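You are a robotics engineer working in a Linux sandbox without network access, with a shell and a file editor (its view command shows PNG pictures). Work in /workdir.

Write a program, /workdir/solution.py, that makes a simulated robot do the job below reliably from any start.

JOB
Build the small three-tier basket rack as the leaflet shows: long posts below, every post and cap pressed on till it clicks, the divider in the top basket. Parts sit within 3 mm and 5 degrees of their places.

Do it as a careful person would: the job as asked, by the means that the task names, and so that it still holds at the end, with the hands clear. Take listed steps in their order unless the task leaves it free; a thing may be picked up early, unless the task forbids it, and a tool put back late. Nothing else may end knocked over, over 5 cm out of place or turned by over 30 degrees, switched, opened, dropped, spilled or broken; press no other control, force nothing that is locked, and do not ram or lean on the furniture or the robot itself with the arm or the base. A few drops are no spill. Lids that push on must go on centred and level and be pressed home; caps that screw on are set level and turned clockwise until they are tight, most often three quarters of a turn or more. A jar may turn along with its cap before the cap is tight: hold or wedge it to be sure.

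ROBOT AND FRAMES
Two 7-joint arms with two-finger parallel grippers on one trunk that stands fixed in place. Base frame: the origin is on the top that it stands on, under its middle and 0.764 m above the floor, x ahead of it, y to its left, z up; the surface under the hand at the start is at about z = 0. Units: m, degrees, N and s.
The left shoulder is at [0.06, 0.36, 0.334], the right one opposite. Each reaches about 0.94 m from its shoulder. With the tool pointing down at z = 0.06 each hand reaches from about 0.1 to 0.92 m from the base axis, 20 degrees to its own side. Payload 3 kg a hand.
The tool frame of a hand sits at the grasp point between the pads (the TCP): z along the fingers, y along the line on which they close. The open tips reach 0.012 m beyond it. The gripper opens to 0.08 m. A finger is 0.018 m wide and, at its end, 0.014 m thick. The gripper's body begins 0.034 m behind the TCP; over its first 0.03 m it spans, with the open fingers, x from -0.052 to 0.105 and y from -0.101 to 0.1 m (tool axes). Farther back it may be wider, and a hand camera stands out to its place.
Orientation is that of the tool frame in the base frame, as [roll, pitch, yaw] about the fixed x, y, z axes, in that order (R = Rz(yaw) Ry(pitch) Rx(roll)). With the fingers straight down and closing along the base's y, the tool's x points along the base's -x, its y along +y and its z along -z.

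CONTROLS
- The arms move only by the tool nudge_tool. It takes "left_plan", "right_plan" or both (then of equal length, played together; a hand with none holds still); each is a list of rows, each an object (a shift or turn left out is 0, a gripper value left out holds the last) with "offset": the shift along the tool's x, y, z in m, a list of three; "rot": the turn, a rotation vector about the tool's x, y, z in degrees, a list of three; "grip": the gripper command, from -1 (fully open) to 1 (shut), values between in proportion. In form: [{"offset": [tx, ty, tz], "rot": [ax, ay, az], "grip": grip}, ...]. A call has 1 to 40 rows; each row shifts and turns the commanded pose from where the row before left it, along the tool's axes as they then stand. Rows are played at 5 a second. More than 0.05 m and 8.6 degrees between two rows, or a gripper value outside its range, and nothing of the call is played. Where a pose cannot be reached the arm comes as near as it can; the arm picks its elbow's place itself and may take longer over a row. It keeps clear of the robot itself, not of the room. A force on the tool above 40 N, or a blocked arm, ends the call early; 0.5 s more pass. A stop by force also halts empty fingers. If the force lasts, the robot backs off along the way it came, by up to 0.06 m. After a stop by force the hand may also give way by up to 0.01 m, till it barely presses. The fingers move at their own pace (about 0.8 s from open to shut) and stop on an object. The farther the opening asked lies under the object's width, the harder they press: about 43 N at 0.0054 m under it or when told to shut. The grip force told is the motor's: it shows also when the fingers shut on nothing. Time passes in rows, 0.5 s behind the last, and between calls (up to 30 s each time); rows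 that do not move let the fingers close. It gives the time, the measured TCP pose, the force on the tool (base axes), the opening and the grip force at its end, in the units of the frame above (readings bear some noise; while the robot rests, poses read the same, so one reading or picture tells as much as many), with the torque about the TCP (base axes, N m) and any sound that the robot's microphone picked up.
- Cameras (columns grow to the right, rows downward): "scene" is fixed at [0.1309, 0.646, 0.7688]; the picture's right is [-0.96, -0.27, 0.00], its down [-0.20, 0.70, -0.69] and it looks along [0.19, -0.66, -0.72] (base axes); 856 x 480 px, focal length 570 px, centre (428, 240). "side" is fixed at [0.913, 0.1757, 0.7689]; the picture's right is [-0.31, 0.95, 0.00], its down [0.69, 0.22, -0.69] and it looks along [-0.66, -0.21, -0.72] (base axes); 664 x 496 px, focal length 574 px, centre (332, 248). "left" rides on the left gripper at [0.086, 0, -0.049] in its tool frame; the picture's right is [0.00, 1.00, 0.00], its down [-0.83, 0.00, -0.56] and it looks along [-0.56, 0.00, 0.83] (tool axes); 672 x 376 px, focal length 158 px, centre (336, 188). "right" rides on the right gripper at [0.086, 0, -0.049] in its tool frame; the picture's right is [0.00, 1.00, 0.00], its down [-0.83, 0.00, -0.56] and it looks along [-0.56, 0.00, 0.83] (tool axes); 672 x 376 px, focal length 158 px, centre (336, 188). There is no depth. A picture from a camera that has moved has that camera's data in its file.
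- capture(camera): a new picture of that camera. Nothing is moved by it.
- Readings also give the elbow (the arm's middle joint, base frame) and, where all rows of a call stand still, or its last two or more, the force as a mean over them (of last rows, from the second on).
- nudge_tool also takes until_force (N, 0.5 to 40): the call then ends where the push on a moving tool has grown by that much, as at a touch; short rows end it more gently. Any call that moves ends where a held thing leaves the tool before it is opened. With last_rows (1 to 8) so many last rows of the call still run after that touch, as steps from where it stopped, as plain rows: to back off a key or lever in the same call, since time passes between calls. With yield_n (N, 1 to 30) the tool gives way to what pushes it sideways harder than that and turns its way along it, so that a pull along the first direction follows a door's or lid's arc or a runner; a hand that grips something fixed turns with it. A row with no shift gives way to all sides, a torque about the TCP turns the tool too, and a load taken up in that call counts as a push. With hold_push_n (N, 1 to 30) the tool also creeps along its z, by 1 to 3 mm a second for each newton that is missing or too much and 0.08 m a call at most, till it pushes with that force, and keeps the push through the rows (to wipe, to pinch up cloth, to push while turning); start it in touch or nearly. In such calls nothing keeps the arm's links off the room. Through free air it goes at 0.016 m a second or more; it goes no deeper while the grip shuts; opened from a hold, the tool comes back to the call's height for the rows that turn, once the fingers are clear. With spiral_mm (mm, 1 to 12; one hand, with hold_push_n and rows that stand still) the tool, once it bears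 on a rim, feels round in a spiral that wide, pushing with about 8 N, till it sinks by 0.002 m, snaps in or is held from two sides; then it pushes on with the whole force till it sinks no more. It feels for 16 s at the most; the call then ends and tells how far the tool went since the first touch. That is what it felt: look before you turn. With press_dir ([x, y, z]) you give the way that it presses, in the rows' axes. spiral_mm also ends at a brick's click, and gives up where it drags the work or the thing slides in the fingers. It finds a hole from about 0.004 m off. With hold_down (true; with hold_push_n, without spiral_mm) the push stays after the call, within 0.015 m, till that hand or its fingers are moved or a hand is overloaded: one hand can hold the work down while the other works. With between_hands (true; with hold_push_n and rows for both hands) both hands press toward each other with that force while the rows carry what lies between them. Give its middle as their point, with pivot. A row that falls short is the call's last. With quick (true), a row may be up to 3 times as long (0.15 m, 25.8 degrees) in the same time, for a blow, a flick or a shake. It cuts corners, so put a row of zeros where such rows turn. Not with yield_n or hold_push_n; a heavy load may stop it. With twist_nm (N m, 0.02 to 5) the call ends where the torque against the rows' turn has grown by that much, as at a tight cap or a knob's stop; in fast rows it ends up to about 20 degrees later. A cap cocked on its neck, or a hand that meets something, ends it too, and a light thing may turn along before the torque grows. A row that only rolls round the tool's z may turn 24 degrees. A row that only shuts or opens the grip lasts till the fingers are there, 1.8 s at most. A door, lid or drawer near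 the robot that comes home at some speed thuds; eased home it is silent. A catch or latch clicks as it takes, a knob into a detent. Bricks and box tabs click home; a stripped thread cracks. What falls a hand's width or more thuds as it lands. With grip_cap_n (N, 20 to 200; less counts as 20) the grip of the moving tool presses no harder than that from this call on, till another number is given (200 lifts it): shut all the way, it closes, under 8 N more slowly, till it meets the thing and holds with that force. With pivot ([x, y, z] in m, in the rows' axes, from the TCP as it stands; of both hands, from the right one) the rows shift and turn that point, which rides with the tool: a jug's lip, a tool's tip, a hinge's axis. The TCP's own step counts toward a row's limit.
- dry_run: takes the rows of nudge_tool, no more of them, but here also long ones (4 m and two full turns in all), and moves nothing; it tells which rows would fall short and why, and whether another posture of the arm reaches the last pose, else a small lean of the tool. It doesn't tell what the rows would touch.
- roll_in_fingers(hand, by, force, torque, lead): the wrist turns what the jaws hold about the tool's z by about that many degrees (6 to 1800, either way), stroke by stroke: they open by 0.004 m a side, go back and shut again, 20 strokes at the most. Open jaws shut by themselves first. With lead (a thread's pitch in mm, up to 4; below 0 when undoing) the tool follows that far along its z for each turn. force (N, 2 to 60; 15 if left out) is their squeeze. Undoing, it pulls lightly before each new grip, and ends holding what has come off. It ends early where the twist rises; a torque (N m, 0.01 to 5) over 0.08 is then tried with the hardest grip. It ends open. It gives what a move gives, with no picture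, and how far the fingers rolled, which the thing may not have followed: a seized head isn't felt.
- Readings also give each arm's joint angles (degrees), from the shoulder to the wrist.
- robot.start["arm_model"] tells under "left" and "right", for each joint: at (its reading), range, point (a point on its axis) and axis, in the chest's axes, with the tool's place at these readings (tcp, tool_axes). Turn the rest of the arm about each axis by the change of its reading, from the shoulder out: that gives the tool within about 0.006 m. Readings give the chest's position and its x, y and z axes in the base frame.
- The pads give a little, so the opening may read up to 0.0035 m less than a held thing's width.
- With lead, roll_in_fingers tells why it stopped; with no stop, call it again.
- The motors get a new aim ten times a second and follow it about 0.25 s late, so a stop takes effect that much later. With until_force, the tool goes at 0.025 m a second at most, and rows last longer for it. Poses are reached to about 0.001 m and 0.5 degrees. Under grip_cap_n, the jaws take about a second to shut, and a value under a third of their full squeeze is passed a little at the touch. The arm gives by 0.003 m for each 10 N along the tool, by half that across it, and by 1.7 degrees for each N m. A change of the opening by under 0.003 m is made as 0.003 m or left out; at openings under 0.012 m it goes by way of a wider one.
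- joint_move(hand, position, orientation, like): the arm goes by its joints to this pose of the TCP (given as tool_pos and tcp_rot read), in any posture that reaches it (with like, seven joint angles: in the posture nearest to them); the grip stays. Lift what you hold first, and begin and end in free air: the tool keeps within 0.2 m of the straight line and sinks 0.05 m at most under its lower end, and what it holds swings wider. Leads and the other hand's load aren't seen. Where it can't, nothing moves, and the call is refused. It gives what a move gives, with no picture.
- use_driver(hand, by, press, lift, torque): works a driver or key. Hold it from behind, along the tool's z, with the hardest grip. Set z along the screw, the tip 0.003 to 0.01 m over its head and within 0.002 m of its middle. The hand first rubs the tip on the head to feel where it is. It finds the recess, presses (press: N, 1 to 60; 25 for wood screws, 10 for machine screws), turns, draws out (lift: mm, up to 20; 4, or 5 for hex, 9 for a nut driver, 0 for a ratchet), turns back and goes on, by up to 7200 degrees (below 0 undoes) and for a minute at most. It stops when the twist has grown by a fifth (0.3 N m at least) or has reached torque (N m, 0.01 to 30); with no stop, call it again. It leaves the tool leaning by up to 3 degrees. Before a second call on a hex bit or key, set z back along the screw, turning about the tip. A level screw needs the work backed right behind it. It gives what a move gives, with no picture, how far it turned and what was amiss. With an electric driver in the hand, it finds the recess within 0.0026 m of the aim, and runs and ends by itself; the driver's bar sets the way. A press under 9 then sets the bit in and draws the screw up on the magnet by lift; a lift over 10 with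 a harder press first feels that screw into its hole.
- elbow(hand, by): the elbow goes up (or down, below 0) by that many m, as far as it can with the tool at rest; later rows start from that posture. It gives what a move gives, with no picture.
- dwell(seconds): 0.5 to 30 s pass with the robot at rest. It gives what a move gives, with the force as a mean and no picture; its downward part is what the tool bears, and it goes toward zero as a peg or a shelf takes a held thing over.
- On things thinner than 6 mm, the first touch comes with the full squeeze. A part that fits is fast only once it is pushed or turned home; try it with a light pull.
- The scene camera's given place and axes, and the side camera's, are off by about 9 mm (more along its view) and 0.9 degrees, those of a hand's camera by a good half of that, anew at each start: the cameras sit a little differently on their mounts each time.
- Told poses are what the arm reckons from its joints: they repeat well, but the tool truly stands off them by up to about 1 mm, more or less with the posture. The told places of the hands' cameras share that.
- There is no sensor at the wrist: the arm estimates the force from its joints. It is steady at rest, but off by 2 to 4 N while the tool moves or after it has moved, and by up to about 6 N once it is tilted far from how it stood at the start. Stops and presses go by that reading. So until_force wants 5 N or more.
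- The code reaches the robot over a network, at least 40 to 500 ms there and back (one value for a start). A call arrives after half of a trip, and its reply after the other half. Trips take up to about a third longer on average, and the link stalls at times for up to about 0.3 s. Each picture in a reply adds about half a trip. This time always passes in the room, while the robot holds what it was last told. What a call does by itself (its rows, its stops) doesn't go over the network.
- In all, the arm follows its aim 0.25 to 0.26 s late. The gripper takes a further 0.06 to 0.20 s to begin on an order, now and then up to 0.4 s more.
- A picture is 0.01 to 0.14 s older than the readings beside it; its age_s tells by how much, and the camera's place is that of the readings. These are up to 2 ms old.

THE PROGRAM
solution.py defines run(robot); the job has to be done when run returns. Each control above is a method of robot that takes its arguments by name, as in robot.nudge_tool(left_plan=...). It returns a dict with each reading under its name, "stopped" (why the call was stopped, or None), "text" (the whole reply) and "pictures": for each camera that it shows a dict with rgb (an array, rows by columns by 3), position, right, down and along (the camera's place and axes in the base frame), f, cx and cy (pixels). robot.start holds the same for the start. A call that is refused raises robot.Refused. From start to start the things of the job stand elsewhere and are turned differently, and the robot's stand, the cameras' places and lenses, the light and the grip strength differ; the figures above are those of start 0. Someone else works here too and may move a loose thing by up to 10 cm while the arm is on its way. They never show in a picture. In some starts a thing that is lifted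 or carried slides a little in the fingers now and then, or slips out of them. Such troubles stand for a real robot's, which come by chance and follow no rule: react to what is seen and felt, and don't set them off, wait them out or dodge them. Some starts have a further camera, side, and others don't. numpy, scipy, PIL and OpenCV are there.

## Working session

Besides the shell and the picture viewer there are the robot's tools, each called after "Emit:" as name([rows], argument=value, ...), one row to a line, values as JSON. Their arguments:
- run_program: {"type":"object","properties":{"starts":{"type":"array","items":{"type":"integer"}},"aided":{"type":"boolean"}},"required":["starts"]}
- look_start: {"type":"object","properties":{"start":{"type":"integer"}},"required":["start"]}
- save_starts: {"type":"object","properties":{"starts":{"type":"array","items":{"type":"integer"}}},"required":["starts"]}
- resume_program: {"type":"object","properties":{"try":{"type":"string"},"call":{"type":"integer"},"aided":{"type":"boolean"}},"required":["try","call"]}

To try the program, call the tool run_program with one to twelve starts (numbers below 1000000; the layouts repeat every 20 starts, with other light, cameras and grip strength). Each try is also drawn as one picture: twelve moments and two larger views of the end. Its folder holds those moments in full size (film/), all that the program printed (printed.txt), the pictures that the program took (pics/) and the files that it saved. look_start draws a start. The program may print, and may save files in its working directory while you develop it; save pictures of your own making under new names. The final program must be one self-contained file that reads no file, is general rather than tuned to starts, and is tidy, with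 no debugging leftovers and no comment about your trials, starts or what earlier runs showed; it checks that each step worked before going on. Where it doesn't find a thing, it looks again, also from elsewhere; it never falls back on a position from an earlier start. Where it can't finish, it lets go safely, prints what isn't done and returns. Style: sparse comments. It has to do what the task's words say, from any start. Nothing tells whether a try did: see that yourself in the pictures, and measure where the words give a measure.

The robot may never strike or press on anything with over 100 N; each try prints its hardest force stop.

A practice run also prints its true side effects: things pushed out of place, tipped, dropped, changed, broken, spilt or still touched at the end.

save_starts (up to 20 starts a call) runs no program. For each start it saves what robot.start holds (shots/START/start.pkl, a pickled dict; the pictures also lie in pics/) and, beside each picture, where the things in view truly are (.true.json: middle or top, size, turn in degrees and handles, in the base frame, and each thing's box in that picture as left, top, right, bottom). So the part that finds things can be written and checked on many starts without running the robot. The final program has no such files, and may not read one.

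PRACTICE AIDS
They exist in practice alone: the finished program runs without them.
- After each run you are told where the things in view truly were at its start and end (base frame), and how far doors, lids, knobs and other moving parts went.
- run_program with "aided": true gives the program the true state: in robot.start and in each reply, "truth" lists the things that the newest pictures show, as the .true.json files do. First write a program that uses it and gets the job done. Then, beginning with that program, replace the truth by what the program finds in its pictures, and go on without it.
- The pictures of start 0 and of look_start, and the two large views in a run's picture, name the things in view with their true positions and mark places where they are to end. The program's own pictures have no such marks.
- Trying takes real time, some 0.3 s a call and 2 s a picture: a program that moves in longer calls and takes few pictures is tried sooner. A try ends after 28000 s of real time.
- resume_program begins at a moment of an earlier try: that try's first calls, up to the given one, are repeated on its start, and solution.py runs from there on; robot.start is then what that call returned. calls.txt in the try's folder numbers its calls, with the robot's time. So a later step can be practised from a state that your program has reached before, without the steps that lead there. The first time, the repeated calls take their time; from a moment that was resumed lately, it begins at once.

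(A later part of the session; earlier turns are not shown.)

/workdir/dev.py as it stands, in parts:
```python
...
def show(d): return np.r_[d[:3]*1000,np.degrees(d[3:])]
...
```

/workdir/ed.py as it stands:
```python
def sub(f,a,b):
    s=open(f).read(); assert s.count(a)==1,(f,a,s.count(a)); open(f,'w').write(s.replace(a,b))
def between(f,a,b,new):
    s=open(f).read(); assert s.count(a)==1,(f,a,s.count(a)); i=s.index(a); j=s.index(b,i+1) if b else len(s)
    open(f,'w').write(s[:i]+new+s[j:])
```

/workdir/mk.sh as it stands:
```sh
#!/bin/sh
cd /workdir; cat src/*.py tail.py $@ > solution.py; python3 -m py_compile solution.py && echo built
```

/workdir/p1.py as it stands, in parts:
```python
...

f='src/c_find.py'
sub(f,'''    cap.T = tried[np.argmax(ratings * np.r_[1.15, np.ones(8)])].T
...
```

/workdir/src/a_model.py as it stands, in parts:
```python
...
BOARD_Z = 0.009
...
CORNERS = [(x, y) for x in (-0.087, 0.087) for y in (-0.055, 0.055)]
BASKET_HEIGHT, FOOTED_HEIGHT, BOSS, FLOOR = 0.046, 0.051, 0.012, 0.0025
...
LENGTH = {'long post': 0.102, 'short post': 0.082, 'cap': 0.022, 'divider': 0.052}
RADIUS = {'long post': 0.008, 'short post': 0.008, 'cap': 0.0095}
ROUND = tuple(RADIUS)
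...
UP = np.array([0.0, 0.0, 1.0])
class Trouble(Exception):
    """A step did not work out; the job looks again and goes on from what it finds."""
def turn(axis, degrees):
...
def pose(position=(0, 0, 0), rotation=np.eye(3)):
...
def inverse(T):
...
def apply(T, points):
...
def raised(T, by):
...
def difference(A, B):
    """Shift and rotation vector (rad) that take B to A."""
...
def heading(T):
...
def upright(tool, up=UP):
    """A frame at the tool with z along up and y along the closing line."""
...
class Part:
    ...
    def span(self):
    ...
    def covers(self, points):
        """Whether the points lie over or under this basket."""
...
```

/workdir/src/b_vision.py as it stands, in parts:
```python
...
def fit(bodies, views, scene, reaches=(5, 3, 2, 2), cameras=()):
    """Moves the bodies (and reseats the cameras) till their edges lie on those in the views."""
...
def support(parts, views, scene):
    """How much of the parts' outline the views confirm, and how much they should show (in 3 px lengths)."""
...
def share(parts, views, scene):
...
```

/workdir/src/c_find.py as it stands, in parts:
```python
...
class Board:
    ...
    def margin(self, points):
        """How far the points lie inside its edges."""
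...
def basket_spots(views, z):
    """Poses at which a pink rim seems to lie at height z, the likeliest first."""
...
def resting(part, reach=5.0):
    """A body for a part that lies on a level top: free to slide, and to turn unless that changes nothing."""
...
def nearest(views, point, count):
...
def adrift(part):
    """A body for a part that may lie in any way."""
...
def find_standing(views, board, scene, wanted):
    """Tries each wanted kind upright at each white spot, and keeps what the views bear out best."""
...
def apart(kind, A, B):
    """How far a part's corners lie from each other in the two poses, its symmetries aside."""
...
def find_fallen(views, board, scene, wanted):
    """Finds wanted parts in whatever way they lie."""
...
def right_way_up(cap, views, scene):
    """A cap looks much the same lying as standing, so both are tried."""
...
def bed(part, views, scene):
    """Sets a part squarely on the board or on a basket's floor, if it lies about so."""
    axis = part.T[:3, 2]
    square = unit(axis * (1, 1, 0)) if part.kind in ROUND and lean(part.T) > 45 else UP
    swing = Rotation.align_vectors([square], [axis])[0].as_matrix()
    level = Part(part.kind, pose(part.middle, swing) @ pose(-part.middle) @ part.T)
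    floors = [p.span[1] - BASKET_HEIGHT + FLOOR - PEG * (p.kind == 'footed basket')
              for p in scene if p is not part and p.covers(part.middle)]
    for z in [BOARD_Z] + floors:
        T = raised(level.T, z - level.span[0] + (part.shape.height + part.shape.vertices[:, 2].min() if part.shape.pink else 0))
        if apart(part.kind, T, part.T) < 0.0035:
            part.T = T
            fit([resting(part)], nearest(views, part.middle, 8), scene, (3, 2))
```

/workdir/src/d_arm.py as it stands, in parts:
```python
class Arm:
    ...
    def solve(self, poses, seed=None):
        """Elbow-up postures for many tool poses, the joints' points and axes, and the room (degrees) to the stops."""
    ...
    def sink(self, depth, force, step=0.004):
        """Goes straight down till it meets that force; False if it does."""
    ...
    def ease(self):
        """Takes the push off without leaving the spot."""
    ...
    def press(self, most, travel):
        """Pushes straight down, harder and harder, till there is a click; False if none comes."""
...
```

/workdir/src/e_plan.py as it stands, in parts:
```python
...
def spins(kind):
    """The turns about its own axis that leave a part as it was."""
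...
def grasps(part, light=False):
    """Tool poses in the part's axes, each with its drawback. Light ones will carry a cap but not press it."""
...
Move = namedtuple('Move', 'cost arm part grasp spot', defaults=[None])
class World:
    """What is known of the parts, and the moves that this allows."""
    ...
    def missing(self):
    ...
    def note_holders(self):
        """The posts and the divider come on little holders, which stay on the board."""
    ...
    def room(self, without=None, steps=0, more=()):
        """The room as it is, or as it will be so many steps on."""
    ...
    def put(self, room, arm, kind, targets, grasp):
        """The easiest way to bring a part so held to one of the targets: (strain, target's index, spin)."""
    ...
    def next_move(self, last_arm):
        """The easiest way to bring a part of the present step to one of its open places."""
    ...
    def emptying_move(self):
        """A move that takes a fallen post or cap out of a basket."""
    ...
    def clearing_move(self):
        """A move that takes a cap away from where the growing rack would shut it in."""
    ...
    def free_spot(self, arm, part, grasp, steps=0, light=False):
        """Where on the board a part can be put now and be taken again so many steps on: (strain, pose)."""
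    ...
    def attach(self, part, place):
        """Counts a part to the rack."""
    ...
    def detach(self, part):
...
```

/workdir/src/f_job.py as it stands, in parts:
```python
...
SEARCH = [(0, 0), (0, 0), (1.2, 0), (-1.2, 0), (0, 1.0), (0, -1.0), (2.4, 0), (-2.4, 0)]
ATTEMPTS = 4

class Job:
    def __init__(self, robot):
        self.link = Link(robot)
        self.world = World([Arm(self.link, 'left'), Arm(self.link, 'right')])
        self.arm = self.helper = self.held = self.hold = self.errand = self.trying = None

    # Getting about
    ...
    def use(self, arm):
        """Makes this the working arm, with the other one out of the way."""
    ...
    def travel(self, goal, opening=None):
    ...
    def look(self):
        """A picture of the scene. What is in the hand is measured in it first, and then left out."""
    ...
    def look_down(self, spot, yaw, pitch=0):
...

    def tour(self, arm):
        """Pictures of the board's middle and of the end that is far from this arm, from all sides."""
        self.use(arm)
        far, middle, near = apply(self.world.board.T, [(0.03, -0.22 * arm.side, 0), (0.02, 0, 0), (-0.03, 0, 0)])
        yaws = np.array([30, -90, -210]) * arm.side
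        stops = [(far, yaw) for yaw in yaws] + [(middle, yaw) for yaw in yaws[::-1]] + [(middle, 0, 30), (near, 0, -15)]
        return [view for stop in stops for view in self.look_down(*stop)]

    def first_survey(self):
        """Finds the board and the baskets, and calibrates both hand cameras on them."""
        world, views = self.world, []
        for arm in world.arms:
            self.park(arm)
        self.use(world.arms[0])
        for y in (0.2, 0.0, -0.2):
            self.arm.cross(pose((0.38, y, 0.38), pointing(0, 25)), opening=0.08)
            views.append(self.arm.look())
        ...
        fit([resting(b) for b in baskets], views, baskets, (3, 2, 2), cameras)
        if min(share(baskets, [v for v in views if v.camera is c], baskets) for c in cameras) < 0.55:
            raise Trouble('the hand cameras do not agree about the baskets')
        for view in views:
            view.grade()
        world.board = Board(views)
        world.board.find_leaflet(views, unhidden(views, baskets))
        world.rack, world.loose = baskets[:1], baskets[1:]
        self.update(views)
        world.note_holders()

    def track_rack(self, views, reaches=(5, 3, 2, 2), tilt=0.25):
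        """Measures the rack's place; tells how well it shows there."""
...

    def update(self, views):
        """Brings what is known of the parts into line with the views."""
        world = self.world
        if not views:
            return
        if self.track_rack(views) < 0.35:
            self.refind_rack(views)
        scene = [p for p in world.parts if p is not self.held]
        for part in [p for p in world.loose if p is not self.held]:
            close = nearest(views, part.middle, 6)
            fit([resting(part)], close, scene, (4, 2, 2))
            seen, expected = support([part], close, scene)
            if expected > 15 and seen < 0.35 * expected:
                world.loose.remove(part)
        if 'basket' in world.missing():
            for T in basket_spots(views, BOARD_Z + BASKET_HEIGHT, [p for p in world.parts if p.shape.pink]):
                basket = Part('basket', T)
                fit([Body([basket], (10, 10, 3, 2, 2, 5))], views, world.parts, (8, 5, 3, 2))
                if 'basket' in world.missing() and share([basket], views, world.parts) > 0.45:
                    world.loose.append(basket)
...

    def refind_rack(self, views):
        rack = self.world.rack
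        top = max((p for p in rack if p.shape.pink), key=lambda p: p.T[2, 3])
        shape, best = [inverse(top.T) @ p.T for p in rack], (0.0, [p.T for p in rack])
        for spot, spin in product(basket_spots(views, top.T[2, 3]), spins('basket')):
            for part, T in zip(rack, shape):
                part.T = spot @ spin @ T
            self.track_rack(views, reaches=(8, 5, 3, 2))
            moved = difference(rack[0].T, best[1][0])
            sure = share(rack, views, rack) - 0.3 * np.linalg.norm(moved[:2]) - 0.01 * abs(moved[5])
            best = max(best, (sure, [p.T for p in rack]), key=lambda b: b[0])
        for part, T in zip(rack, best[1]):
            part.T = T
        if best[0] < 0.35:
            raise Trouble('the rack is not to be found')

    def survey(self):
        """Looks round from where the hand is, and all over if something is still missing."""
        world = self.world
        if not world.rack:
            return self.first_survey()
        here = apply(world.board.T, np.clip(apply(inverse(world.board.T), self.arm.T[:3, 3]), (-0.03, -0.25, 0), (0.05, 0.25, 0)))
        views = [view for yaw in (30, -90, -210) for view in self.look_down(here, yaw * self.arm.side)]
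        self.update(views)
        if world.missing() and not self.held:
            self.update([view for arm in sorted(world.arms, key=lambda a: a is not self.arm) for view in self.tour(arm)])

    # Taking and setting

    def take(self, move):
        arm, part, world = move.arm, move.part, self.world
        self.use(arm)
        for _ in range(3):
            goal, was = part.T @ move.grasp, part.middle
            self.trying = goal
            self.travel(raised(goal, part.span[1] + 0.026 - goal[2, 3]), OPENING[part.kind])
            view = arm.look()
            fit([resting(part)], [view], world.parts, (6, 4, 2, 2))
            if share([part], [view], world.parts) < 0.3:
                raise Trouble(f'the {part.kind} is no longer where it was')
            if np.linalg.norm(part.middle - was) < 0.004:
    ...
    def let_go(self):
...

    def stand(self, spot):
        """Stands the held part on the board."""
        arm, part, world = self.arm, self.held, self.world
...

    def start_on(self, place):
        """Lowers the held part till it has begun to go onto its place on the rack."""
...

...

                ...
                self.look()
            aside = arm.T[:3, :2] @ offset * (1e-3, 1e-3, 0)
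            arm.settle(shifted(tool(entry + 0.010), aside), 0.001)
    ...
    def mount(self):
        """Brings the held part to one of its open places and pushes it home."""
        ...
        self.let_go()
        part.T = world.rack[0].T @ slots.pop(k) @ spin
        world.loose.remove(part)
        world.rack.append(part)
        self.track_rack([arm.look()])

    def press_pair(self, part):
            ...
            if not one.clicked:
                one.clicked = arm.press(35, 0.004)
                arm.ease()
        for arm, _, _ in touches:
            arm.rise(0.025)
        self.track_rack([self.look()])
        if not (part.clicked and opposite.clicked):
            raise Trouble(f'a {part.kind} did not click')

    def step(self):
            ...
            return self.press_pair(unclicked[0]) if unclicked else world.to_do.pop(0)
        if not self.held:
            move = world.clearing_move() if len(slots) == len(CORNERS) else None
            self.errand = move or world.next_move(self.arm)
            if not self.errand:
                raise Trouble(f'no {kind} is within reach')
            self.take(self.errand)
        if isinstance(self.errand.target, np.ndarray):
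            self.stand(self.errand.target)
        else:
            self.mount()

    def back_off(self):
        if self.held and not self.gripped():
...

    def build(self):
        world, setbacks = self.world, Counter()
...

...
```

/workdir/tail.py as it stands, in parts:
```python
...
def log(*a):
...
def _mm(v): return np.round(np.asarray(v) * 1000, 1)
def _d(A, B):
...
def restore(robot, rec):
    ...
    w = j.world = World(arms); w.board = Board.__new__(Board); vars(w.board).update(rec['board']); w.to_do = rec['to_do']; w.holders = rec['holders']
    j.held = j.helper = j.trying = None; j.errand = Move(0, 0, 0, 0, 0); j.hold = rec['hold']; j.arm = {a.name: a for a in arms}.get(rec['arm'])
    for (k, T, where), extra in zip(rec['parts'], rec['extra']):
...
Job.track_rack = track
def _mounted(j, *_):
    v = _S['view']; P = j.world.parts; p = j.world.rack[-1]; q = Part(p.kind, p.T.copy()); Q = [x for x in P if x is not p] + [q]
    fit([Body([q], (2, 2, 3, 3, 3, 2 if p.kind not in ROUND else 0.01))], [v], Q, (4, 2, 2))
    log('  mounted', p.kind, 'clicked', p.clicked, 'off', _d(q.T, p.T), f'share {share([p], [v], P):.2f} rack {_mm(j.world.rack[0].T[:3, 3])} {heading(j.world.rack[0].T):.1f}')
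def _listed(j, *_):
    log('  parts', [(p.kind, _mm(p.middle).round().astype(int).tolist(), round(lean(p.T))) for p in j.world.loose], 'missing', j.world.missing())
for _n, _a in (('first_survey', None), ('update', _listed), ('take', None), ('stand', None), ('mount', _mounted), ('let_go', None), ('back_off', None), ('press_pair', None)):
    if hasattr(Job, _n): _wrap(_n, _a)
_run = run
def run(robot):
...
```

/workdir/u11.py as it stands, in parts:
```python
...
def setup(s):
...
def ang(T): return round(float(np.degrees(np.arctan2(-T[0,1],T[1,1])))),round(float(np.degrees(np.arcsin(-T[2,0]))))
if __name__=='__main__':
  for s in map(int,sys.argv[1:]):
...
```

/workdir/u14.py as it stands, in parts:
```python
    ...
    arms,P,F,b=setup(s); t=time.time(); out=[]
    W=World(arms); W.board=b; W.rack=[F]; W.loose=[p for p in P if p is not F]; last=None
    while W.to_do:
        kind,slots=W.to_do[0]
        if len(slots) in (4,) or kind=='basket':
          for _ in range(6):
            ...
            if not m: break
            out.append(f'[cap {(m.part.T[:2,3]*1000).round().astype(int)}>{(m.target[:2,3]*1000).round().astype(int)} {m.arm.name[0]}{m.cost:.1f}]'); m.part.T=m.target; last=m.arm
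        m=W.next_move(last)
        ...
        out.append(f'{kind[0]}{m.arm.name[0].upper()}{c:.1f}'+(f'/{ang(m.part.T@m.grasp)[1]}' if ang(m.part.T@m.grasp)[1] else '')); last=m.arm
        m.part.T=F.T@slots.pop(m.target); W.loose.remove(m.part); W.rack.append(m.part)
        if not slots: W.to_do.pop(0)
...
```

```bash
cd /workdir && cat > p2.py <<'EOF'
from ed import *
f='src/c_find.py'
between(f,'    floors = [p.span[1] - BASKET','        if apart(part.kind, T, part.T)','''    for z in [BOARD_Z] + [p.span[0] + FLOOR for p in scene if p is not part and p.covers(part.middle)]:
        T = raised(level.T, z - level.span[0])
''')
f='src/f_job.py'
sub(f,'ATTEMPTS = 4','ATTEMPTS = 6')
sub(f,'''self.hold = self.errand = self.trying = None
''','''self.hold = self.trying = None
        self.tours = 0
''')
between(f,'    def tour(self','    def first_survey','''    def tour(self, arm):
        """Pictures of the board's middle and of the end that is far from this arm; each tour sees it anew."""
        self.use(arm)
        variant = (0, 1, -1)[self.tours // 2 % 3]
        self.tours += 1
        far, middle, near = apply(self.world.board.T, [(0.03 + 0.04 * variant, (0.03 * variant - 0.22) * arm.side, 0),
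                                                       (0.02 + 0.04 * variant, 0, 0), (-0.03, 0, 0)])
        yaws = (np.array([30, -90, -210]) + 30 * variant) * arm.side
        stops = [(far, yaw) for yaw in yaws] + [(middle, yaw) for yaw in yaws[::-1]] + [(middle, 0, 30), (near, 0, -15)]
        return [view for stop in stops for view in self.look_down(*stop)]

''')
sub(f,'''        self.update(views)
        world.note_holders()
''','''        self.find(views)
        world.note_holders()
''')
between(f,'    def update(self','    # Taking and setting','''    def refind_rack(self, views):
        """Looks for a rack that has been moved; False if it is nowhere to be seen."""
        world, rack = self.world, self.world.rack
        top = max((p for p in rack if p.shape.pink), key=lambda p: p.T[2, 3])
        shape, was = [inverse(top.T) @ p.T for p in rack], [p.T for p in rack]
        best = 0.4, was
        for spot, spin in product(basket_spots(views, top.T[2, 3]), spins('basket')):
            if not any(p.covers(spot[:3, 3]) for p in world.loose if p is not self.held):
                for part, T in zip(rack, shape):
                    part.T = spot @ spin @ T
                sure = self.track_rack(views, reaches=(8, 5, 3, 2))
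                moved = difference(rack[0].T, was[0])
                sure -= 0.3 * np.linalg.norm(moved[:2]) + 0.01 * abs(moved[5])
                best = max(best, (sure, [p.T for p in rack]), key=lambda b: b[0])
        for part, T in zip(rack, best[1]):
            part.T = T
        return best[1] is not was

    def update(self, views):
        """Measures the known parts anew and forgets those that are gone; False if the rack does not show."""
        world = self.world

        def gone(part):
            seen, expected = support([part], nearest(views, part.middle, 8), world.parts)
            return expected > 15 and seen < 0.35 * expected

        for part in [p for p in world.loose if p is not self.held]:
            fit([resting(part)], nearest(views, part.middle, 8), world.parts, (4, 2, 2))
            if gone(part):
                world.loose.remove(part)
        if self.track_rack(views) < 0.35 and not self.refind_rack(views):
            return False
        for part in world.rack[1:]:
            if part.kind == 'long post' == world.to_do[0][0] and not part.clicked and gone(part):
                world.detach(part)
        return True

    def find(self, views):
        """Finds the missing parts, and counts to the rack any that sits in an open place."""
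        world, known = self.world, len(self.world.loose)
        world.loose += find_standing(views, world.board, world.parts, world.missing())
        world.loose += find_fallen(views, world.board, world.parts, world.missing())
        for part in world.loose[known:]:
            if part.kind == 'cap':
                right_way_up(part, views, world.parts)
            bed(part, views, world.parts)
            self.adopt(part)

    def adopt(self, part):
        kind, slots = self.world.to_do[0]
        for place in [T @ spin for T in slots for spin in spins(kind)] if part.kind == kind else ():
            if apart(kind, self.world.rack[0].T @ place, part.T) < SEATED[kind]:
                self.world.attach(part, place)
                return True
        return False

    def look_round(self):
        """Pictures from three sides of the spot under the hand."""
        board = self.world.board.T
        here = apply(board, np.clip(apply(inverse(board), self.arm.T[:3, 3]), (-0.03, -0.25, 0), (0.05, 0.25, 0)))
        return [view for yaw in (30, -90, -210) for view in self.look_down(here, yaw * self.arm.side)]

    def survey(self):
        """Looks round from where the hand is, and all over if something is missing."""
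        world = self.world
        if not world.rack:
            return self.first_survey()
        views = self.look_round()
        if (not self.update(views) or world.missing()) and not self.held:
            views += [view for arm in sorted(world.arms, key=lambda a: a is not self.arm) for view in self.tour(arm)]
            self.update(views)
            self.find(views)
            if not self.update(views):
                raise Trouble('the rack is not to be found')

''')
sub(f,"ATTEMPTS = 6","SEATED = {'long post': 0.005, 'short post': 0.005, 'cap': 0.005, 'basket': 0.0025, 'divider': 0.003}\nATTEMPTS = 6")
between(f,'    def stand(self','    def start_on','''    def put_down(self, spot=None):
        """Puts the held part on the board, at that pose or wherever there is room."""
        arm, part, world = self.arm, self.held, self.world
        if spot is None:
            spot = world.free_spot(arm, part, inverse(self.hold), light=True)[1]
        if spot is None:
            raise Trouble(f'there is no room for the {part.kind}')
        self.trying = spot @ inverse(self.hold)
        self.travel(raised(self.trying, 0.025))
        self.look()
        arm.move(raised(spot @ inverse(self.hold), 0.02))
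        arm.sink(0.016, 8)
        arm.sink(0.006, 5, step=0.001)
        self.let_go()
        part.T = spot
        view = arm.look()
        fit([resting(part)], [view], world.parts, (6, 4, 2, 2))
        if share([part], [view], world.parts) < 0.3:
            raise Trouble(f'the {part.kind} does not rest where it was put')

''')
sub(f,"aside = arm.T[:3, :2] @ offset * (1e-3, 1e-3, 0)","aside = upright(arm.T)[:3, :2] @ offset * 1e-3")
sub(f,'''        part.T = world.rack[0].T @ slots.pop(k) @ spin
        world.loose.remove(part)
        world.rack.append(part)
        self.track_rack([arm.look()])
''','''        if kind in ROUND:
            world.attach(part, slots[k] @ spin)
            self.track_rack([arm.look()])
            return
        views = self.look_round()
        self.track_rack(views)
        fit([adrift(part)], views, world.parts, (4, 2, 2))
        if share([part], views, world.parts) < 0.3 or not self.adopt(part):
            world.loose.remove(part)
            raise Trouble(f'the {kind} does not sit in its place')
''')
sub(f,'''                one.clicked = arm.press(35, 0.004)
                arm.ease()
''','''                one.clicked = arm.press(35, 0.004)
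                one.presses += not one.clicked and arm.push > 30
                arm.ease()
                if one.presses > 1:
                    print(f'A {one.kind} goes no deeper under a firm push, though no click was heard.')
                    one.clicked = True
''')
between(f,'        if not self.held:\n            move =','    def back_off','''        if not self.held:
            move = world.emptying_move() or len(slots) == len(CORNERS) and world.clearing_move() or world.next_move(self.arm)
            if not move:
                raise Trouble(f'no {kind} is within reach')
            self.take(move)
            if move.spot is not None:
                return self.put_down(move.spot)
        self.mount()

''')
between(f,'    def build(self',None,'''    def recover(self, regrip):
        self.back_off()
        self.survey()
        if self.held and self.held.kind != 'divider' and (regrip or self.held.kind != self.world.to_do[0][0]):
            self.put_down()
            self.survey()

    def build(self):
        world, setbacks = self.world, Counter()
        while world.to_do and setbacks[len(world.rack)] < ATTEMPTS:
            try:
                self.recover(regrip=setbacks[len(world.rack)] % 2 == 0)
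                while world.to_do:
                    self.step()
            except (Trouble, self.link.robot.Refused) as trouble:
                print(f'Looking again: {trouble}.')
                setbacks[len(world.rack)] += 1
                if self.trying is not None:
                    world.shunned.append(self.trying)
                self.trying = None

    def finish(self):
        """Puts down what is still held, takes the hands away and tells what is left undone."""
        for action in (self.back_off, lambda: self.held and self.put_down(), lambda: self.use(None)):
            try:
                action()
            except (Trouble, self.link.robot.Refused) as trouble:
                print(f'While clearing up: {trouble}.')
        left = [f'{kind} ({len(slots) or "not pressed home"})' for kind, slots in self.world.to_do]
        print('Not done: ' + ', '.join(left) + '.' if left else 'The rack is built.')


def run(robot):
    job = Job(robot)
    job.build()
    job.finish()
''')
f='tail.py'
sub(f,"('update', _listed), ('take', None), ('stand', None)","('update', None), ('find', _listed), ('take', None), ('put_down', None)")
sub(f,"j.errand = Move(0, 0, 0, 0, 0); ","j.tours = 2; ")
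between(f,"def _mounted(","def _listed",'''def _mounted(j, *_):
    p = j.world.rack[-1]; log('  mounted', p.kind, 'clicked', p.clicked, f'rack {_mm(j.world.rack[0].T[:3, 3])} {heading(j.world.rack[0].T):.1f}')
_adopt = Job.adopt
def adopt(j, part):
    kind, slots = j.world.to_do[0]
    if kind == part.kind and slots: log('  note adopt', kind, 'apart', min(round(1000 * apart(kind, j.world.rack[0].T @ T, part.T), 1) for T in slots), _d(part.T, j.world.rack[0].T @ slots[0])[:5])
    return _adopt(j, part)
Job.adopt = adopt
''')
f='u14.py'
sub(f,"(m.target[:2,3]*1000)","(m.spot[:2,3]*1000)"); sub(f,"m.part.T=m.target;","m.part.T=m.spot;")
sub(f,"m.part.T=F.T@slots.pop(m.target); W.loose.remove(m.part); W.rack.append(m.part)","W.attach(m.part,slots[W.put(W.room(m.part),m.arm,kind,[F.T@T for T in slots],m.grasp)[1]])")
sub(f,"last=None","last=None; W.note_holders()")
sub(f,"if len(slots) in (4,) or kind=='basket':","if len(slots) in (4,):")
EOF
python3 p2.py && ./mk.sh && (OMP_NUM_THREADS=1 timeout 560 python3 u14.py 0 1 2 3 4 5 6 7 8 9 > /tmp/a.txt 2>&1 & OMP_NUM_THREADS=1 timeout 560 python3 u14.py 10 11 12 13 14 15 16 17 18 19 > /tmp/b.txt 2>&1; wait; cat /tmp/a.txt /tmp/b.txt)
```

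```text
built
0 31 [cap [430 -87]>[440 120] r1.4] lR0.3 lR0.4 lR0.5 lR0.7 bR0.4 [cap [479 107]>[480 240] r1.3] [cap [440 120]>[440 260] l1.3] sL0.6 sL0.5 sL0.3 sL2.0/-30 bL1.6 cL1.2 cL1.5/10 cR2.7/-30 cL3.6/20 dL3.0/-35
1 38 [cap [422  45]>[480  20] l1.5] [cap [482 -66]>[ 440 -160] r1.5] lR0.4 lR0.6 lR0.7 lR1.5/-10 bR0.8 [cap [480  20]>[300 220] r1.7] [cap [ 440 -160]>[ 480 -260] r1.8] [cap [467  56]>[ 460 -300] l2.2] sL0.4 sL0.5 sL0.3 sL2.0/-30 bR1.8 cR1.4/-10 cR1.4 cR1.8/10 cL3.3/20 dL3.0/-35
2 50 [cap [414  38]>[480 100] r1.4] lR0.4 lR0.4 lR0.5 lR0.7 bR0.4 [cap [296 181]>[300 300] r1.7] [cap [480 100]>[480 220] r1.9] [cap [ 471 -103]>[480 260] r2.5] [cap [410 -96]>[420 260] l2.8] sL0.6 sL0.5 sL0.3 sL2.1/-30 bR1.3 cR1.5/-10 cL1.7 cL2.4/10 cL2.1/-20 dL3.0/-35
3 66 [cap [468   8]>[440  60] r1.3] [cap [507 124]>[440 120] l3.1] [cap [423 -68]>[ 220 -220] l4.0] lR0.7 lR0.4 lR0.5 lR0.7 bR0.4 [cap [440 120]>[480 240] l2.0] [cap [467  91]>[440 260] r2.3] [cap [440  60]>[400 280] l3.4] sL0.6 sL0.5 sL0.3 sL2.0/-30 bL1.6 cL1.2 cL1.5/10 cL1.7 cL2.4/-30 dL3.0/-35
4 42 [cap [430  41]>[480 100] r1.7] [cap [405   5]>[340 300] r2.2] lR0.3 lR0.4 lR0.5 lR0.7 bR0.4 [cap [480 100]>[480 240] r1.8] [cap [497 141]>[440 260] l2.1] [cap [510   0]>[400 280] l4.3] sL0.6 sL0.5 sL0.3 sL2.0/-30 bL1.6 cL1.2 cL1.5/10 cL1.7 cR2.3/10 dR3.0/-35
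5 60 [cap [471  21]>[480 100] r0.8] [cap [425  16]>[440 120] r1.9] [cap [441 -67]>[ 220 -220] l2.9] lR0.7 lR0.4 lR0.5 lR0.7 bR0.4 [cap [480 100]>[480 240] r1.2] [cap [440 120]>[440 260] l1.3] sL0.6 sL0.5 sL0.3 sL2.0/-30 bL1.6 cL1.2 cL1.5/10 cL2.1/-20 cR2.6/-20 dR3.0/-35
6 40 [cap [407  25]>[480 120] r1.7] [cap [494  30]>[440  60] l2.5] lR0.7 lR0.4 lR0.5 lR0.7 bR0.4 [cap [480 120]>[480 240] l1.5] [cap [440  60]>[440 260] l3.4] sL0.6 sL0.5 sL0.3 sL2.0/-30 bL1.6 [cap [476 -73]>[ 480 -200] r6.2] cR1.4/10 cL1.6 cL1.6/10 cL3.5/20 dL3.0/-35
7 96 [cap [401 -78]>[480  40] l2.5] [cap [ 450 -147]>[460   0] l4.5] [cap [433  23]>[440  40] l1.6] [cap [ 296 -232]>[ 440 -160] l5.0] lR0.8 lR0.6 lR0.7 lR1.5/-10 bR0.9 [cap [440  40]>[460 160] l1.7] [cap [480  40]>[420 180] l1.7] [cap [460   0]>[460 200] l2.4] [cap [ 440 -160]>[380 200] r2.7] sL0.8 sL0.7 sL1.4/10 sL0.3 bL1.8/-15 cL1.0 cL1.4 cL1.1 cL1.6 dL2.9/-35
8 64 [cap [472  47]>[480 100] r0.8] [cap [421  10]>[480 140] r1.7] [cap [413 -86]>[440 120] r2.2] lR0.3 lR0.4 lR0.5 lR0.7 bR0.4 [cap [480 100]>[480 240] r1.9] [cap [480 140]>[440 260] l1.3] [cap [440 120]>[400 280] l1.3] [cap [489 -92]>[480 280] r3.2] sL1.0 sL0.5 sL0.3 sL2.0/-30 bL1.6 cL1.2 cL1.6 cL2.4/10 cL2.2 dL3.0/-35
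9 56 [cap [ 333 -106]>[ 440 -140] l2.7] lR0.7 lR0.4 lR0.5 lR0.7 bR0.4 [cap [449 103]>[480 240] l1.7] [cap [300 179]>[300 300] r1.8] [cap [439 -79]>[440 260] l2.2] sL0.6 sL0.5 sL0.3 sL2.0/-30 bR4.0/-15 cR1.4/-10 cL1.6 cL1.6/10 cR3.0/-30 dR3.0/-35
10 42 [cap [430  27]>[440 120] l1.7] lR0.7 lR0.4 lR0.5 lR0.7 bR0.4 [cap [316 186]>[380 280] r1.2] [cap [472 101]>[480 240] r1.4] [cap [440 120]>[440 260] l1.3] sL0.6 sL0.5 sL0.3 sL2.0/-30 bL1.9/-15 cL1.2 cL1.5/10 cL1.9/-10 cL3.4/20 dL3.0/-35
11 46 [cap [412  41]>[440 200] r1.8] [cap [ 307 -114]>[460 140] l4.8] lR0.7 lR0.4 lR0.5 lR0.6 bR0.6 [cap [460 140]>[480 240] l0.9] [cap [476  94]>[440 260] r2.6] [cap [460 -71]>[480 280] r3.2] sL1.0 sL0.5 sL0.3 sL2.0/-30 bL1.5 cL1.4 cL2.2/-10 cL2.3/10 cL2.1 dL3.0/-35
12 26 lR0.7 lR0.4 lR0.5 lR0.7 bR0.8 [cap [381 177]>[440 260] r1.3] [cap [488 -88]>[480 240] r3.4] sL1.0 sL0.5 sL0.3 sL2.0/-30 bL1.7/-15 cL1.2 cL1.5/10 cR2.9/-30 cL4.0/20 dL3.0/-35
13 57 [cap [408 -60]>[480   0] l1.9] [cap [ 309 -252]>[460  40] l4.8] [cap [499  53]>[ 320 -360] l3.1] lR0.8 lR0.6 lR0.7 lR1.6/-20 bR1.0 [cap [460  40]>[480 140] l0.9] [cap [480   0]>[460 180] r1.7] sL0.8 sL0.5 sL0.2 sL1.5/10 bL1.9/-15 cL0.8 cL1.4/10 cL2.3/-20 cR3.9/20 dR3.0/-35
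14 33 [cap [430 -88]>[480 140] r1.5] [cap [484   6]>[460 100] r3.0] lR0.3 lR0.4 lR0.5 lR0.6 bR0.4 [cap [480 140]>[480 240] l1.7] [cap [460 100]>[440 260] r2.2] [cap [ 509 -146]>[480 280] r6.6] [cap [ 503 -109]>[400 280] r3.6] sL1.0 sL0.5 sL0.3 sL2.0/-30 bL1.6 cL1.4 cL1.6 cL2.4/10 cL2.3/-20 dL3.0/-35
15 39 [cap [410  65]>[460 160] r1.4] [cap [473  -7]>[ 360 -200] r3.7] lR0.4 lR0.4 lR0.5 lR0.7 bR0.4 [cap [460 160]>[480 220] l1.0] [cap [473 121]>[460 260] r1.4] sL1.0 sL0.5 sL0.3 sL2.0/-30 bR1.6 cR1.6 cL1.6 cL1.7/10 cL2.6/-30 dL3.1/-35
16 40 [cap [459 -10]>[280 260] r3.2] lR0.4 lR0.6 lR0.8 lR2.2/20 bR0.5 [cap [433  68]>[440 180] l1.2] [cap [257 130]>[180 220] r1.6] [cap [ 461 -200]>[400 200] r3.2] sL0.9 sL0.8/10 sL1.1/10 sL2.9/-45 bL1.8/-15 cL1.3 cL1.6/10 cR1.8/-10 cR3.1/-30 dR3.0/-35
17 49 [cap [473 -64]>[480   0] r1.0] [cap [416 -15]>[ 440 -180] l1.5] lR0.8 lR0.6 lR0.8 lR1.6/-20 bR0.9 [cap [461  32]>[480 140] l1.0] [cap [480   0]>[440 160] r1.8] [cap [ 440 -180]>[400 180] r2.5] [cap [ 508 -168]>[480 180] r6.4] sL0.8 sL0.7 sL0.3 sL1.6/10 bL1.9/-15 cL0.9 cL1.3 cL2.3/10 cL1.6/10 dL2.9/-35
18 57 [cap [415  86]>[460 -60] l1.5] [cap [486  86]>[480 160] r1.6] [cap [420 -26]>[ 380 -100] l1.9] lR0.6 lR0.4 lR0.6 lR0.3 bR0.2 [cap [480 160]>[480 280] r1.3] [cap [442 174]>[440 320] l1.4] [cap [460 -60]>[400 320] r2.0] sL1.0 sL0.6 sL0.4 sL2.2/-30 bR1.1 cR2.0 cL2.1/-10 cL1.6/-10 cL2.6/-20 dL3.0/-35
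19 72 [cap [429  21]>[480 100] l1.7] [cap [412 -97]>[440 120] l1.8] [cap [302 146]>[460 -80] r3.5] lR0.3 lR0.4 lR0.5 lR0.7 bR0.4 [cap [480 100]>[480 240] r1.2] [cap [440 120]>[440 260] l1.3] [cap [460 -80]>[400 280] r2.7] sL1.0 sL0.5 sL0.3 sL2.1/-30 bL1.6 cL1.2 cL1.5/10 cL1.7 cR2.7/-20 dR3.0/-35
```

```bash
cd /workdir && cat > u15.py <<'EOF'
from u11 import *
rng=np.random.default_rng(int(sys.argv[1]))
def stage(s,kind):
    arms,P,F,b=setup(s); W=World(arms); W.board=b; W.rack=[F]; W.loose=[p for p in P if p is not F]; W.note_holders()
    while W.to_do[0][0]!=kind:
        k,slots=W.to_do[0]
        while slots: W.attach([p for p in W.loose if p.kind==k][0],slots[0])
        W.to_do.pop(0)
    for i in range(rng.integers(0,4)): W.attach([p for p in W.loose if p.kind==kind][0],W.to_do[0][1][rng.integers(len(W.to_do[0][1]))])
    return W
def lay(W,p):
    a=p.middle; z=W.rack[0].middle
    others=[q for q in W.parts if q is not p]; pts=np.vstack([apply(q.T,q.shape.skin) for q in others]+W.holders); tree=cKDTree(pts)
    while True:
        m=a+(z-a)*rng.uniform(0,1)**2+rng.normal(size=3)*0.03; m[2]=BOARD_Z+RADIUS[p.kind]
        inb=[q for q in others if q.covers(m)]
        R=turn('z',rng.uniform(0,360))@turn('y',90); T=pose(m-R[:,2]*LENGTH[p.kind]/2,R)
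        ax=apply(T,np.outer(np.linspace(0,LENGTH[p.kind],12),UP))
        if W.board.margin(ax).min()<0: continue
        where='board'
        ok=True
        for q in others:
            if q.shape.pink and q.span[0]<0.03:
                l=abs(apply(inverse(q.T),ax)[:,:2])
                if (l<np.array([0.0835,0.0515])-RADIUS[p.kind]).all() and (l.sum(1)<0.11-0.012).all() and len([r for r in W.rack if r.shape.pink])<2+5*(q is not W.rack[0]):
                    T=raised(T,q.span[0]+FLOOR-BOARD_Z); where='basket'
                elif (l<np.array([0.087,0.055])+RADIUS[p.kind]).all(1).any(): ok=False
        if ok and tree.query(ax)[0].min()>RADIUS[p.kind]: return T,where
if __name__=='__main__':
  for n in range(int(sys.argv[2])):
    s=int(rng.integers(20)); kind=('long post','short post','cap')[n%3]; W=stage(s,kind); t=time.time()
    ps=[p for p in W.loose if p.kind==kind]; p=ps[0]; p.T,where=lay(W,p)
    best=(np.inf,); takes=np.inf; targets=[W.rack[0].T@T for T in W.to_do[0][1]]
    W.loose=[q for q in W.loose if q is p or q.kind!=kind or kind=='cap' and False]; room=W.room(p)
    for arm in W.arms:
        for g in grasps(p):
            c,G=W.take(room,arm,p,[g]); takes=min(takes,c)
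            if c<best[0]:
                m,k,spin=W.put(room,arm,kind,targets,G)
                if c+m<best[0]: best=(round(c+m,1),round(c,1),arm.name,round(np.degrees(np.arctan2(g[0][2,0],-g[0][2,2]))),arm.solve([targets[k]@spin@G])[0][0].round().astype(int).tolist())
    print(s,kind,where,(p.middle*1000).round(),len(targets),'take',round(takes,1),best,round(time.time()-t),flush=True)
EOF
OMP_NUM_THREADS=1 nohup python3 u15.py 0 90 > /tmp/u15.txt 2>&1 &
sleep 60; cat /tmp/u15.txt
```

```text
17 long post board [285. 150.  17.] 2 take inf (inf,) 0
0 short post board [305. -98.  17.] 2 take inf (inf,) 0
13 cap board [482.  -7.  18.] 3 take inf (inf,) 0
3 long post board [349. 160.  17.] 1 take inf (inf,) 0
5 short post board [ 307. -258.   17.] 2 take inf (inf,) 0
10 cap board [393.  97.  18.] 1 take inf (inf,) 0
16 long post board [253. 163.  17.] 3 take inf (inf,) 0
10 short post board [ 300. -157.   17.] 1 take inf (inf,) 0
14 cap board [487.  75.  18.] 1 take inf (inf,) 0
2 long post board [281. 313.  17.] 1 take 0.6 (np.float64(1.4), np.float64(1.0), 'right', -60, [31, 39, 11, 105, 46, 77, -144]) 0
2 short post board [ 248. -274.   17.] 2 take inf (inf,) 0
15 cap board [438. 183.  18.] 2 take inf (inf,) 0
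11 long post board [313. 194.  17.] 2 take inf (inf,) 0
0 short post board [ 307. -155.   17.] 2 take inf (inf,) 0
7 cap board [439.   4.  18.] 4 take inf (inf,) 0
6 long post board [286. 167.  17.] 3 take inf (inf,) 0
0 short post board [ 314. -197.   17.] 2 take inf (inf,) 0
12 cap board [465. -74.  18.] 1 take inf (inf,) 0
3 long post board [305. 204.  17.] 2 take inf (inf,) 0
2 short post board [300. -91.  17.] 4 take inf (inf,) 0
8 cap board [435. 104.  18.] 2 take inf (inf,) 0
5 long post board [245. 141.  17.] 4 take inf (inf,) 0
13 short post board [ 245. -271.   17.] 2 take inf (inf,) 0
7 cap board [435.   5.  18.] 4 take inf (inf,) 0
17 long post board [238.  82.  17.] 4 take 3.6 (np.float64(3.6), np.float64(3.6), 'right', 90, [60, 57, 17, 84, -26, 133, -4]) 0
6 short post board [ 318. -108.   17.] 4 take inf (inf,) 0
17 cap board [456. -56.  18.] 2 take inf (inf,) 0
6 long post board [221. 238.  17.] 2 take inf (inf,) 0
11 short post board [ 277. -254.   17.] 1 take 1.3 (inf,) 0
17 cap board [ 476. -191.   18.] 4 take inf (inf,) 0
2 long post board [230. 164.  17.] 3 take inf (inf,) 0
15 short post board [240. -88.  17.] 4 take inf (inf,) 0
13 cap board [ 289. -234.   18.] 1 take inf (inf,) 0
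19 long post board [235. 164.  17.] 3 take inf (inf,) 0
4 short post board [ 283. -202.   17.] 1 take 0.8 (np.float64(1.0), np.float64(0.8), 'left', -60, [51, 7, -35, 142, 58, 79, -152]) 0
13 cap board [ 507. -237.   18.] 2 take inf (inf,) 0
8 long post board [204. 310.  17.] 1 take inf (inf,) 0
16 short post board [ 242. -219.   17.] 4 take inf (inf,) 0
1 cap board [449.  50.  18.] 3 take inf (inf,) 0
12 long post board [263. 215.  17.] 3 take inf (inf,) 0
5 short post board [359. -94.  17.] 1 take inf (inf,) 0
15 cap board [392. 160.  18.] 2 take inf (inf,) 0
12 long post board [259. 145.  17.] 4 take 2.3 (np.float64(2.6), np.float64(2.3), 'right', -60, [43, 58, 10, 64, 13, 115, -158]) 0
11 short post board [ 286. -165.   17.] 3 take inf (inf,) 0
11 cap board [409. -69.  18.] 2 take inf (inf,) 0
11 long post board [295. 168.  17.] 1 take inf (inf,) 0
13 short post board [ 195. -185.   17.] 4 take inf (inf,) 0
16 cap board [188.   1.  18.] 3 take inf (inf,) 0
13 long post board [218.  89.  17.] 2 take inf (inf,) 0
13 short post board [ 270. -178.   17.] 3 take inf (inf,) 0
8 cap board [ 400. -113.   18.] 3 take inf (inf,) 0
2 long post board [294. 275.  17.] 2 take inf (inf,) 0
10 short post board [ 289. -145.   17.] 3 take inf (inf,) 0
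7 cap board [428. -66.  18.] 2 take inf (inf,) 0
19 long post board [271. 199.  17.] 1 take inf (inf,) 0
18 short post board [ 211. -158.   17.] 2 take 0.5 (np.float64(0.6), np.float64(0.5), 'left', 66, [31, 11, -21, 137, 46, 91, 22]) 0
4 cap board [452.  80.  18.] 2 take inf (inf,) 0
12 long post basket [301.  -1.  25.] 3 take 1.9 (np.float64(3.5), np.float64(1.9), 'left', 90, [26, 35, 4, 127, 89, 88, 19]) 0
14 short post board [248. -89.  17.] 4 take inf (inf,) 0
15 cap board [489.  23.  18.] 3 take inf (inf,) 0
0 long post board [257. 216.  17.] 1 take inf (inf,) 0
14 short post board [ 216. -170.   17.] 3 take 1.2 (np.float64(1.4), np.float64(1.2), 'left', -90, [40, 25, -32, 134, 67, 112, -164]) 0
11 cap board [274. -86.  18.] 4 take inf (inf,) 0
0 long post board [302. 165.  17.] 3 take inf (inf,) 0
12 short post board [313. -91.  17.] 4 take inf (inf,) 0
4 cap board [411.  32.  18.] 1 take inf (inf,) 0
0 long post board [264. 363.  17.] 1 take inf (inf,) 0
4 short post board [285. -84.  17.] 4 take inf (inf,) 0
16 cap board [406.  14.  18.] 4 take inf (inf,) 0
11 long post board [314. 208.  17.] 1 take inf (inf,) 0
2 short post board [ 292. -172.   17.] 4 take 2.3 (np.float64(2.3), np.float64(2.3), 'left', 90, [72, 44, 17, 96, -49, 128, -21]) 0
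6 cap board [456. -20.  18.] 3 take inf (inf,) 0
2 long post board [201. 225.  17.] 2 take inf (inf,) 0
15 short post board [ 314. -178.   17.] 4 take inf (inf,) 0
7 cap board [ 250. -185.   18.] 3 take inf (inf,) 0
11 long post board [244. 125.  17.] 4 take inf (inf,) 0
14 short post board [ 317. -195.   17.] 3 take inf (inf,) 0
11 cap board [ 313. -120.   18.] 4 take inf (inf,) 0
19 long post board [284. 266.  17.] 2 take inf (inf,) 0
2 short post board [ 222. -204.   17.] 2 take inf (inf,) 0
7 cap board [ 336. -256.   18.] 3 take inf (inf,) 0
1 long post board [333. 194.  17.] 2 take inf (inf,) 0
10 short post board [ 292. -184.   17.] 2 take inf (inf,) 0
2 cap board [ 482. -121.   18.] 1 take inf (inf,) 0
12 long post board [228. 130.  17.] 3 take inf (inf,) 0
19 short post board [247. -95.  17.] 2 take inf (inf,) 0
4 cap board [399. -32.  18.] 4 take inf (inf,) 0
3 long post board [280. 141.  17.] 3 take inf (inf,) 0
6 short post board [ 273. -324.   17.] 1 take inf (inf,) 0
2 cap board [ 431. -138.   18.] 1 take 0.7 (np.float64(2.3), np.float64(1.1), 'right', 66, [17, -32, 72, 158, -40, 59, -48]) 0
```

Emit:
run_program(starts=[1,7])

```text
start 1: the program ran to its end; ended at 2344 s after 1560 calls; force stops 1, the hardest at 40 N; side effects: none; picture: runs/019_start1/film.png
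truly, at the start (base frame, m): small footed basket middle [0.307, -0.055, 0.041], turned -90.0 degrees; small basket middle [0.408, 0.19, 0.032], turned -90.0 degrees; small basket middle [0.399, -0.316, 0.032], turned -125.0 degrees; basket divider middle [0.446, -0.116, 0.035], turned -90.0 degrees; long post middle [0.258, 0.111, 0.06], turned -90.0 degrees; long post middle [0.258, 0.161, 0.06], turned -90.0 degrees; long post middle [0.259, 0.211, 0.06], turned -90.0 degrees; long post middle [0.259, 0.261, 0.06], turned -90.0 degrees; short post middle [0.256, -0.219, 0.05], turned -90.0 degrees; short post middle [0.255, -0.269, 0.05], turned -90.0 degrees; short post middle [0.255, -0.319, 0.05], turned -90.0 degrees; short post middle [0.254, -0.369, 0.05], turned -90.0 degrees; post cap middle [0.422, 0.045, 0.02], turned -90.0 degrees; post cap middle [0.467, 0.056, 0.02], turned 171.0 degrees; post cap middle [0.482, -0.066, 0.02], turned -48.0 degrees; post cap middle [0.511, 0.078, 0.02], turned -65.0 degrees
truly, at the end (base frame, m): small footed basket middle [0.299, -0.052, 0.041], turned -86.0 degrees; small basket middle [0.299, -0.051, 0.127], turned 94.0 degrees; small basket middle [0.299, -0.051, 0.198], turned -86.0 degrees; basket divider middle [0.446, -0.116, 0.035], turned -90.0 degrees; long post middle [0.348, 0.039, 0.111], turned -17.0 degrees; long post middle [0.239, 0.032, 0.111], turned 160.0 degrees; long post middle [0.359, -0.135, 0.111], turned -110.0 degrees; long post middle [0.249, -0.142, 0.111], turned -153.0 degrees; short post middle [0.249, -0.142, 0.192], turned -67.0 degrees; short post middle [0.348, 0.039, 0.192], turned -68.0 degrees; short post middle [0.359, -0.135, 0.192], turned -137.0 degrees; short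 post middle [0.239, 0.032, 0.192], turned 164.0 degrees; post cap middle [0.534, -0.009, 0.009], turned -154.0 degrees; post cap middle [0.536, 0.031, 0.009], turned 87.0 degrees; post cap middle [0.348, 0.039, 0.232], turned -95.0 degrees; post cap middle [0.359, -0.135, 0.232], turned 129.0 degrees
Looking again: right arm: stopped in row 8 (right hand): the held thing left the tool; the commanded pose is now the measured one.
Looking again: it found no way there; nothing moved.
Looking again: it found no way there; nothing moved.
Looking again: it found no way there; nothing moved.
Looking again: no free way for the left arm.
Looking again: no cap is within reach.
Looking again: no cap is within reach.
Looking again: no cap is within reach.
Looking again: no cap is within reach.
Looking again: no cap is within reach.
Looking again: no cap is within reach.
Not done: cap (2), divider (1).
cpu 240 calls 1557

start 7: the program ran to its end; ended at 1611 s after 976 calls; force stops 0; side effects: none; picture: runs/019_start7/film.png
truly, at the start (base frame, m): small footed basket middle [0.306, -0.061, 0.041], turned -90.0 degrees; small basket middle [0.404, 0.184, 0.032], turned -90.0 degrees; small basket middle [0.408, -0.305, 0.032], turned -90.0 degrees; basket divider middle [0.446, -0.12, 0.035], turned -90.0 degrees; long post middle [0.254, 0.103, 0.06], turned -90.0 degrees; long post middle [0.254, 0.153, 0.06], turned -90.0 degrees; long post middle [0.253, 0.203, 0.06], turned -90.0 degrees; long post middle [0.253, 0.253, 0.06], turned -90.0 degrees; short post middle [0.257, -0.227, 0.05], turned -90.0 degrees; short post middle [0.258, -0.277, 0.05], turned -90.0 degrees; short post middle [0.258, -0.327, 0.05], turned -90.0 degrees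; short post middle [0.258, -0.377, 0.05], turned -90.0 degrees; post cap middle [0.433, 0.023, 0.02], turned 144.0 degrees; post cap middle [0.296, -0.232, 0.02], turned 119.0 degrees; post cap middle [0.401, -0.078, 0.02], turned 133.0 degrees; post cap middle [0.45, -0.147, 0.02], turned -135.0 degrees
truly, at the end (base frame, m): small footed basket middle [0.304, -0.061, 0.041], turned -91.0 degrees; small basket middle [0.304, -0.061, 0.127], turned 89.0 degrees; small basket middle [0.304, -0.061, 0.198], turned -90.0 degrees; basket divider middle [0.305, -0.061, 0.204], turned 90.0 degrees; long post middle [0.36, 0.025, 0.111], turned -31.0 degrees; long post middle [0.25, 0.026, 0.111], turned 149.0 degrees; long post middle [0.358, -0.149, 0.111], turned -98.0 degrees; long post middle [0.248, -0.148, 0.111], turned -168.0 degrees; short post middle [0.248, -0.148, 0.192], turned 130.0 degrees; short post middle [0.36, 0.025, 0.192], turned -71.0 degrees; short post middle [0.358, -0.149, 0.192], turned -61.0 degrees; short post middle [0.25, 0.026, 0.192], turned -172.0 degrees; post cap middle [0.358, -0.149, 0.232], turned 173.0 degrees; post cap middle [0.36, 0.025, 0.232], turned 119.0 degrees; post cap middle [0.248, -0.148, 0.232], turned -27.0 degrees; post cap middle [0.25, 0.026, 0.232], turned -130.0 degrees
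Looking again: it found no way there; nothing moved.
Looking again: no free way for the left arm.
Looking again: it found no way there; nothing moved.
Looking again: it found no way there; nothing moved.
Looking again: no free way for the left arm.
The rack is built.
cpu 159 calls 973
```

```bash
cd /workdir; cat lg.py | head -30; python3 lg.py 019 1 7 | cut -c1-230 | head -150
```

```text
# python3 lg.py RUN [all] : compact event log
import sys,re,glob
for d in [f'/workdir/runs/{sys.argv[1]}_start{s}' for s in sys.argv[2:]] or sorted(glob.glob(f'/workdir/runs/{sys.argv[1]}*')):
    print('==',d.split('/')[-1]); out=[]; last=''
    try: L=open(d+'/log.txt').read().splitlines()
    except OSError: continue
    for l in L:
        m=re.match(r'  #(\d+) t(\d+)',l)
        if m:
            last=f'#{m[1]}'
            if 'heard' in l: out.append('*'+l.split('heard:')[1].split('|')[0].strip())
            if 'stopped' in l and 'as much as was asked' not in l: out.append(f'[{last} '+l[l.index('stopped'):][:90]+']')
        elif l.startswith('take'):
            w=l.split(); out.append(f"\n{last} take {l[5:].split('[')[0]}{'L' if 'left' in l else 'R'} c{w[w.index('cost')+1]}")
        elif l.startswith('  sight'):
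            v=[float(x) for x in l.split('[')[1].split(']')[0].split()]; big=max(map(abs,v[:3]))>1.5 or max(map(abs,v[3:]))>2
            out.append('s'+(str(v) if big else ''))
        elif l.startswith('  mounted'):
            out.append('ok'+l.split('off')[1].split('rack')[0].rstrip() if 'basket' in l or 'divider' in l else 'ok')
        elif l.startswith('TROUBLE'): out.append(f'\n{last} '+l)
        elif l.startswith(('stand','press_pair')): out.append(('\n'+last+' ' if l[0]=='p' else '')+l.strip())
        elif l.startswith('  parts'): out.append('upd missing'+l.split('missing')[1])
        elif l.startswith('Traceback') or 'Error' in l: out.append('\n'+l)
        elif l.startswith('  note dry'): out.append('d')
        elif l.startswith('  note'): out.append(l[6:])
    print(' '.join(out)); print('end',[l[:14] for l in L if l.startswith('  #') and ' t' in l][-1:])
== 019_start1Traceback (most recent call last):
  File "/workdir/lg.py", line 19, in <module>
    out.append('ok'+l.split('off')[1].split('rack')[0].rstrip() if 'basket' in l or 'divider' in l else 'ok')
                    ~~~~~~~~~~~~~~^^^
IndexError: list index out of range
```

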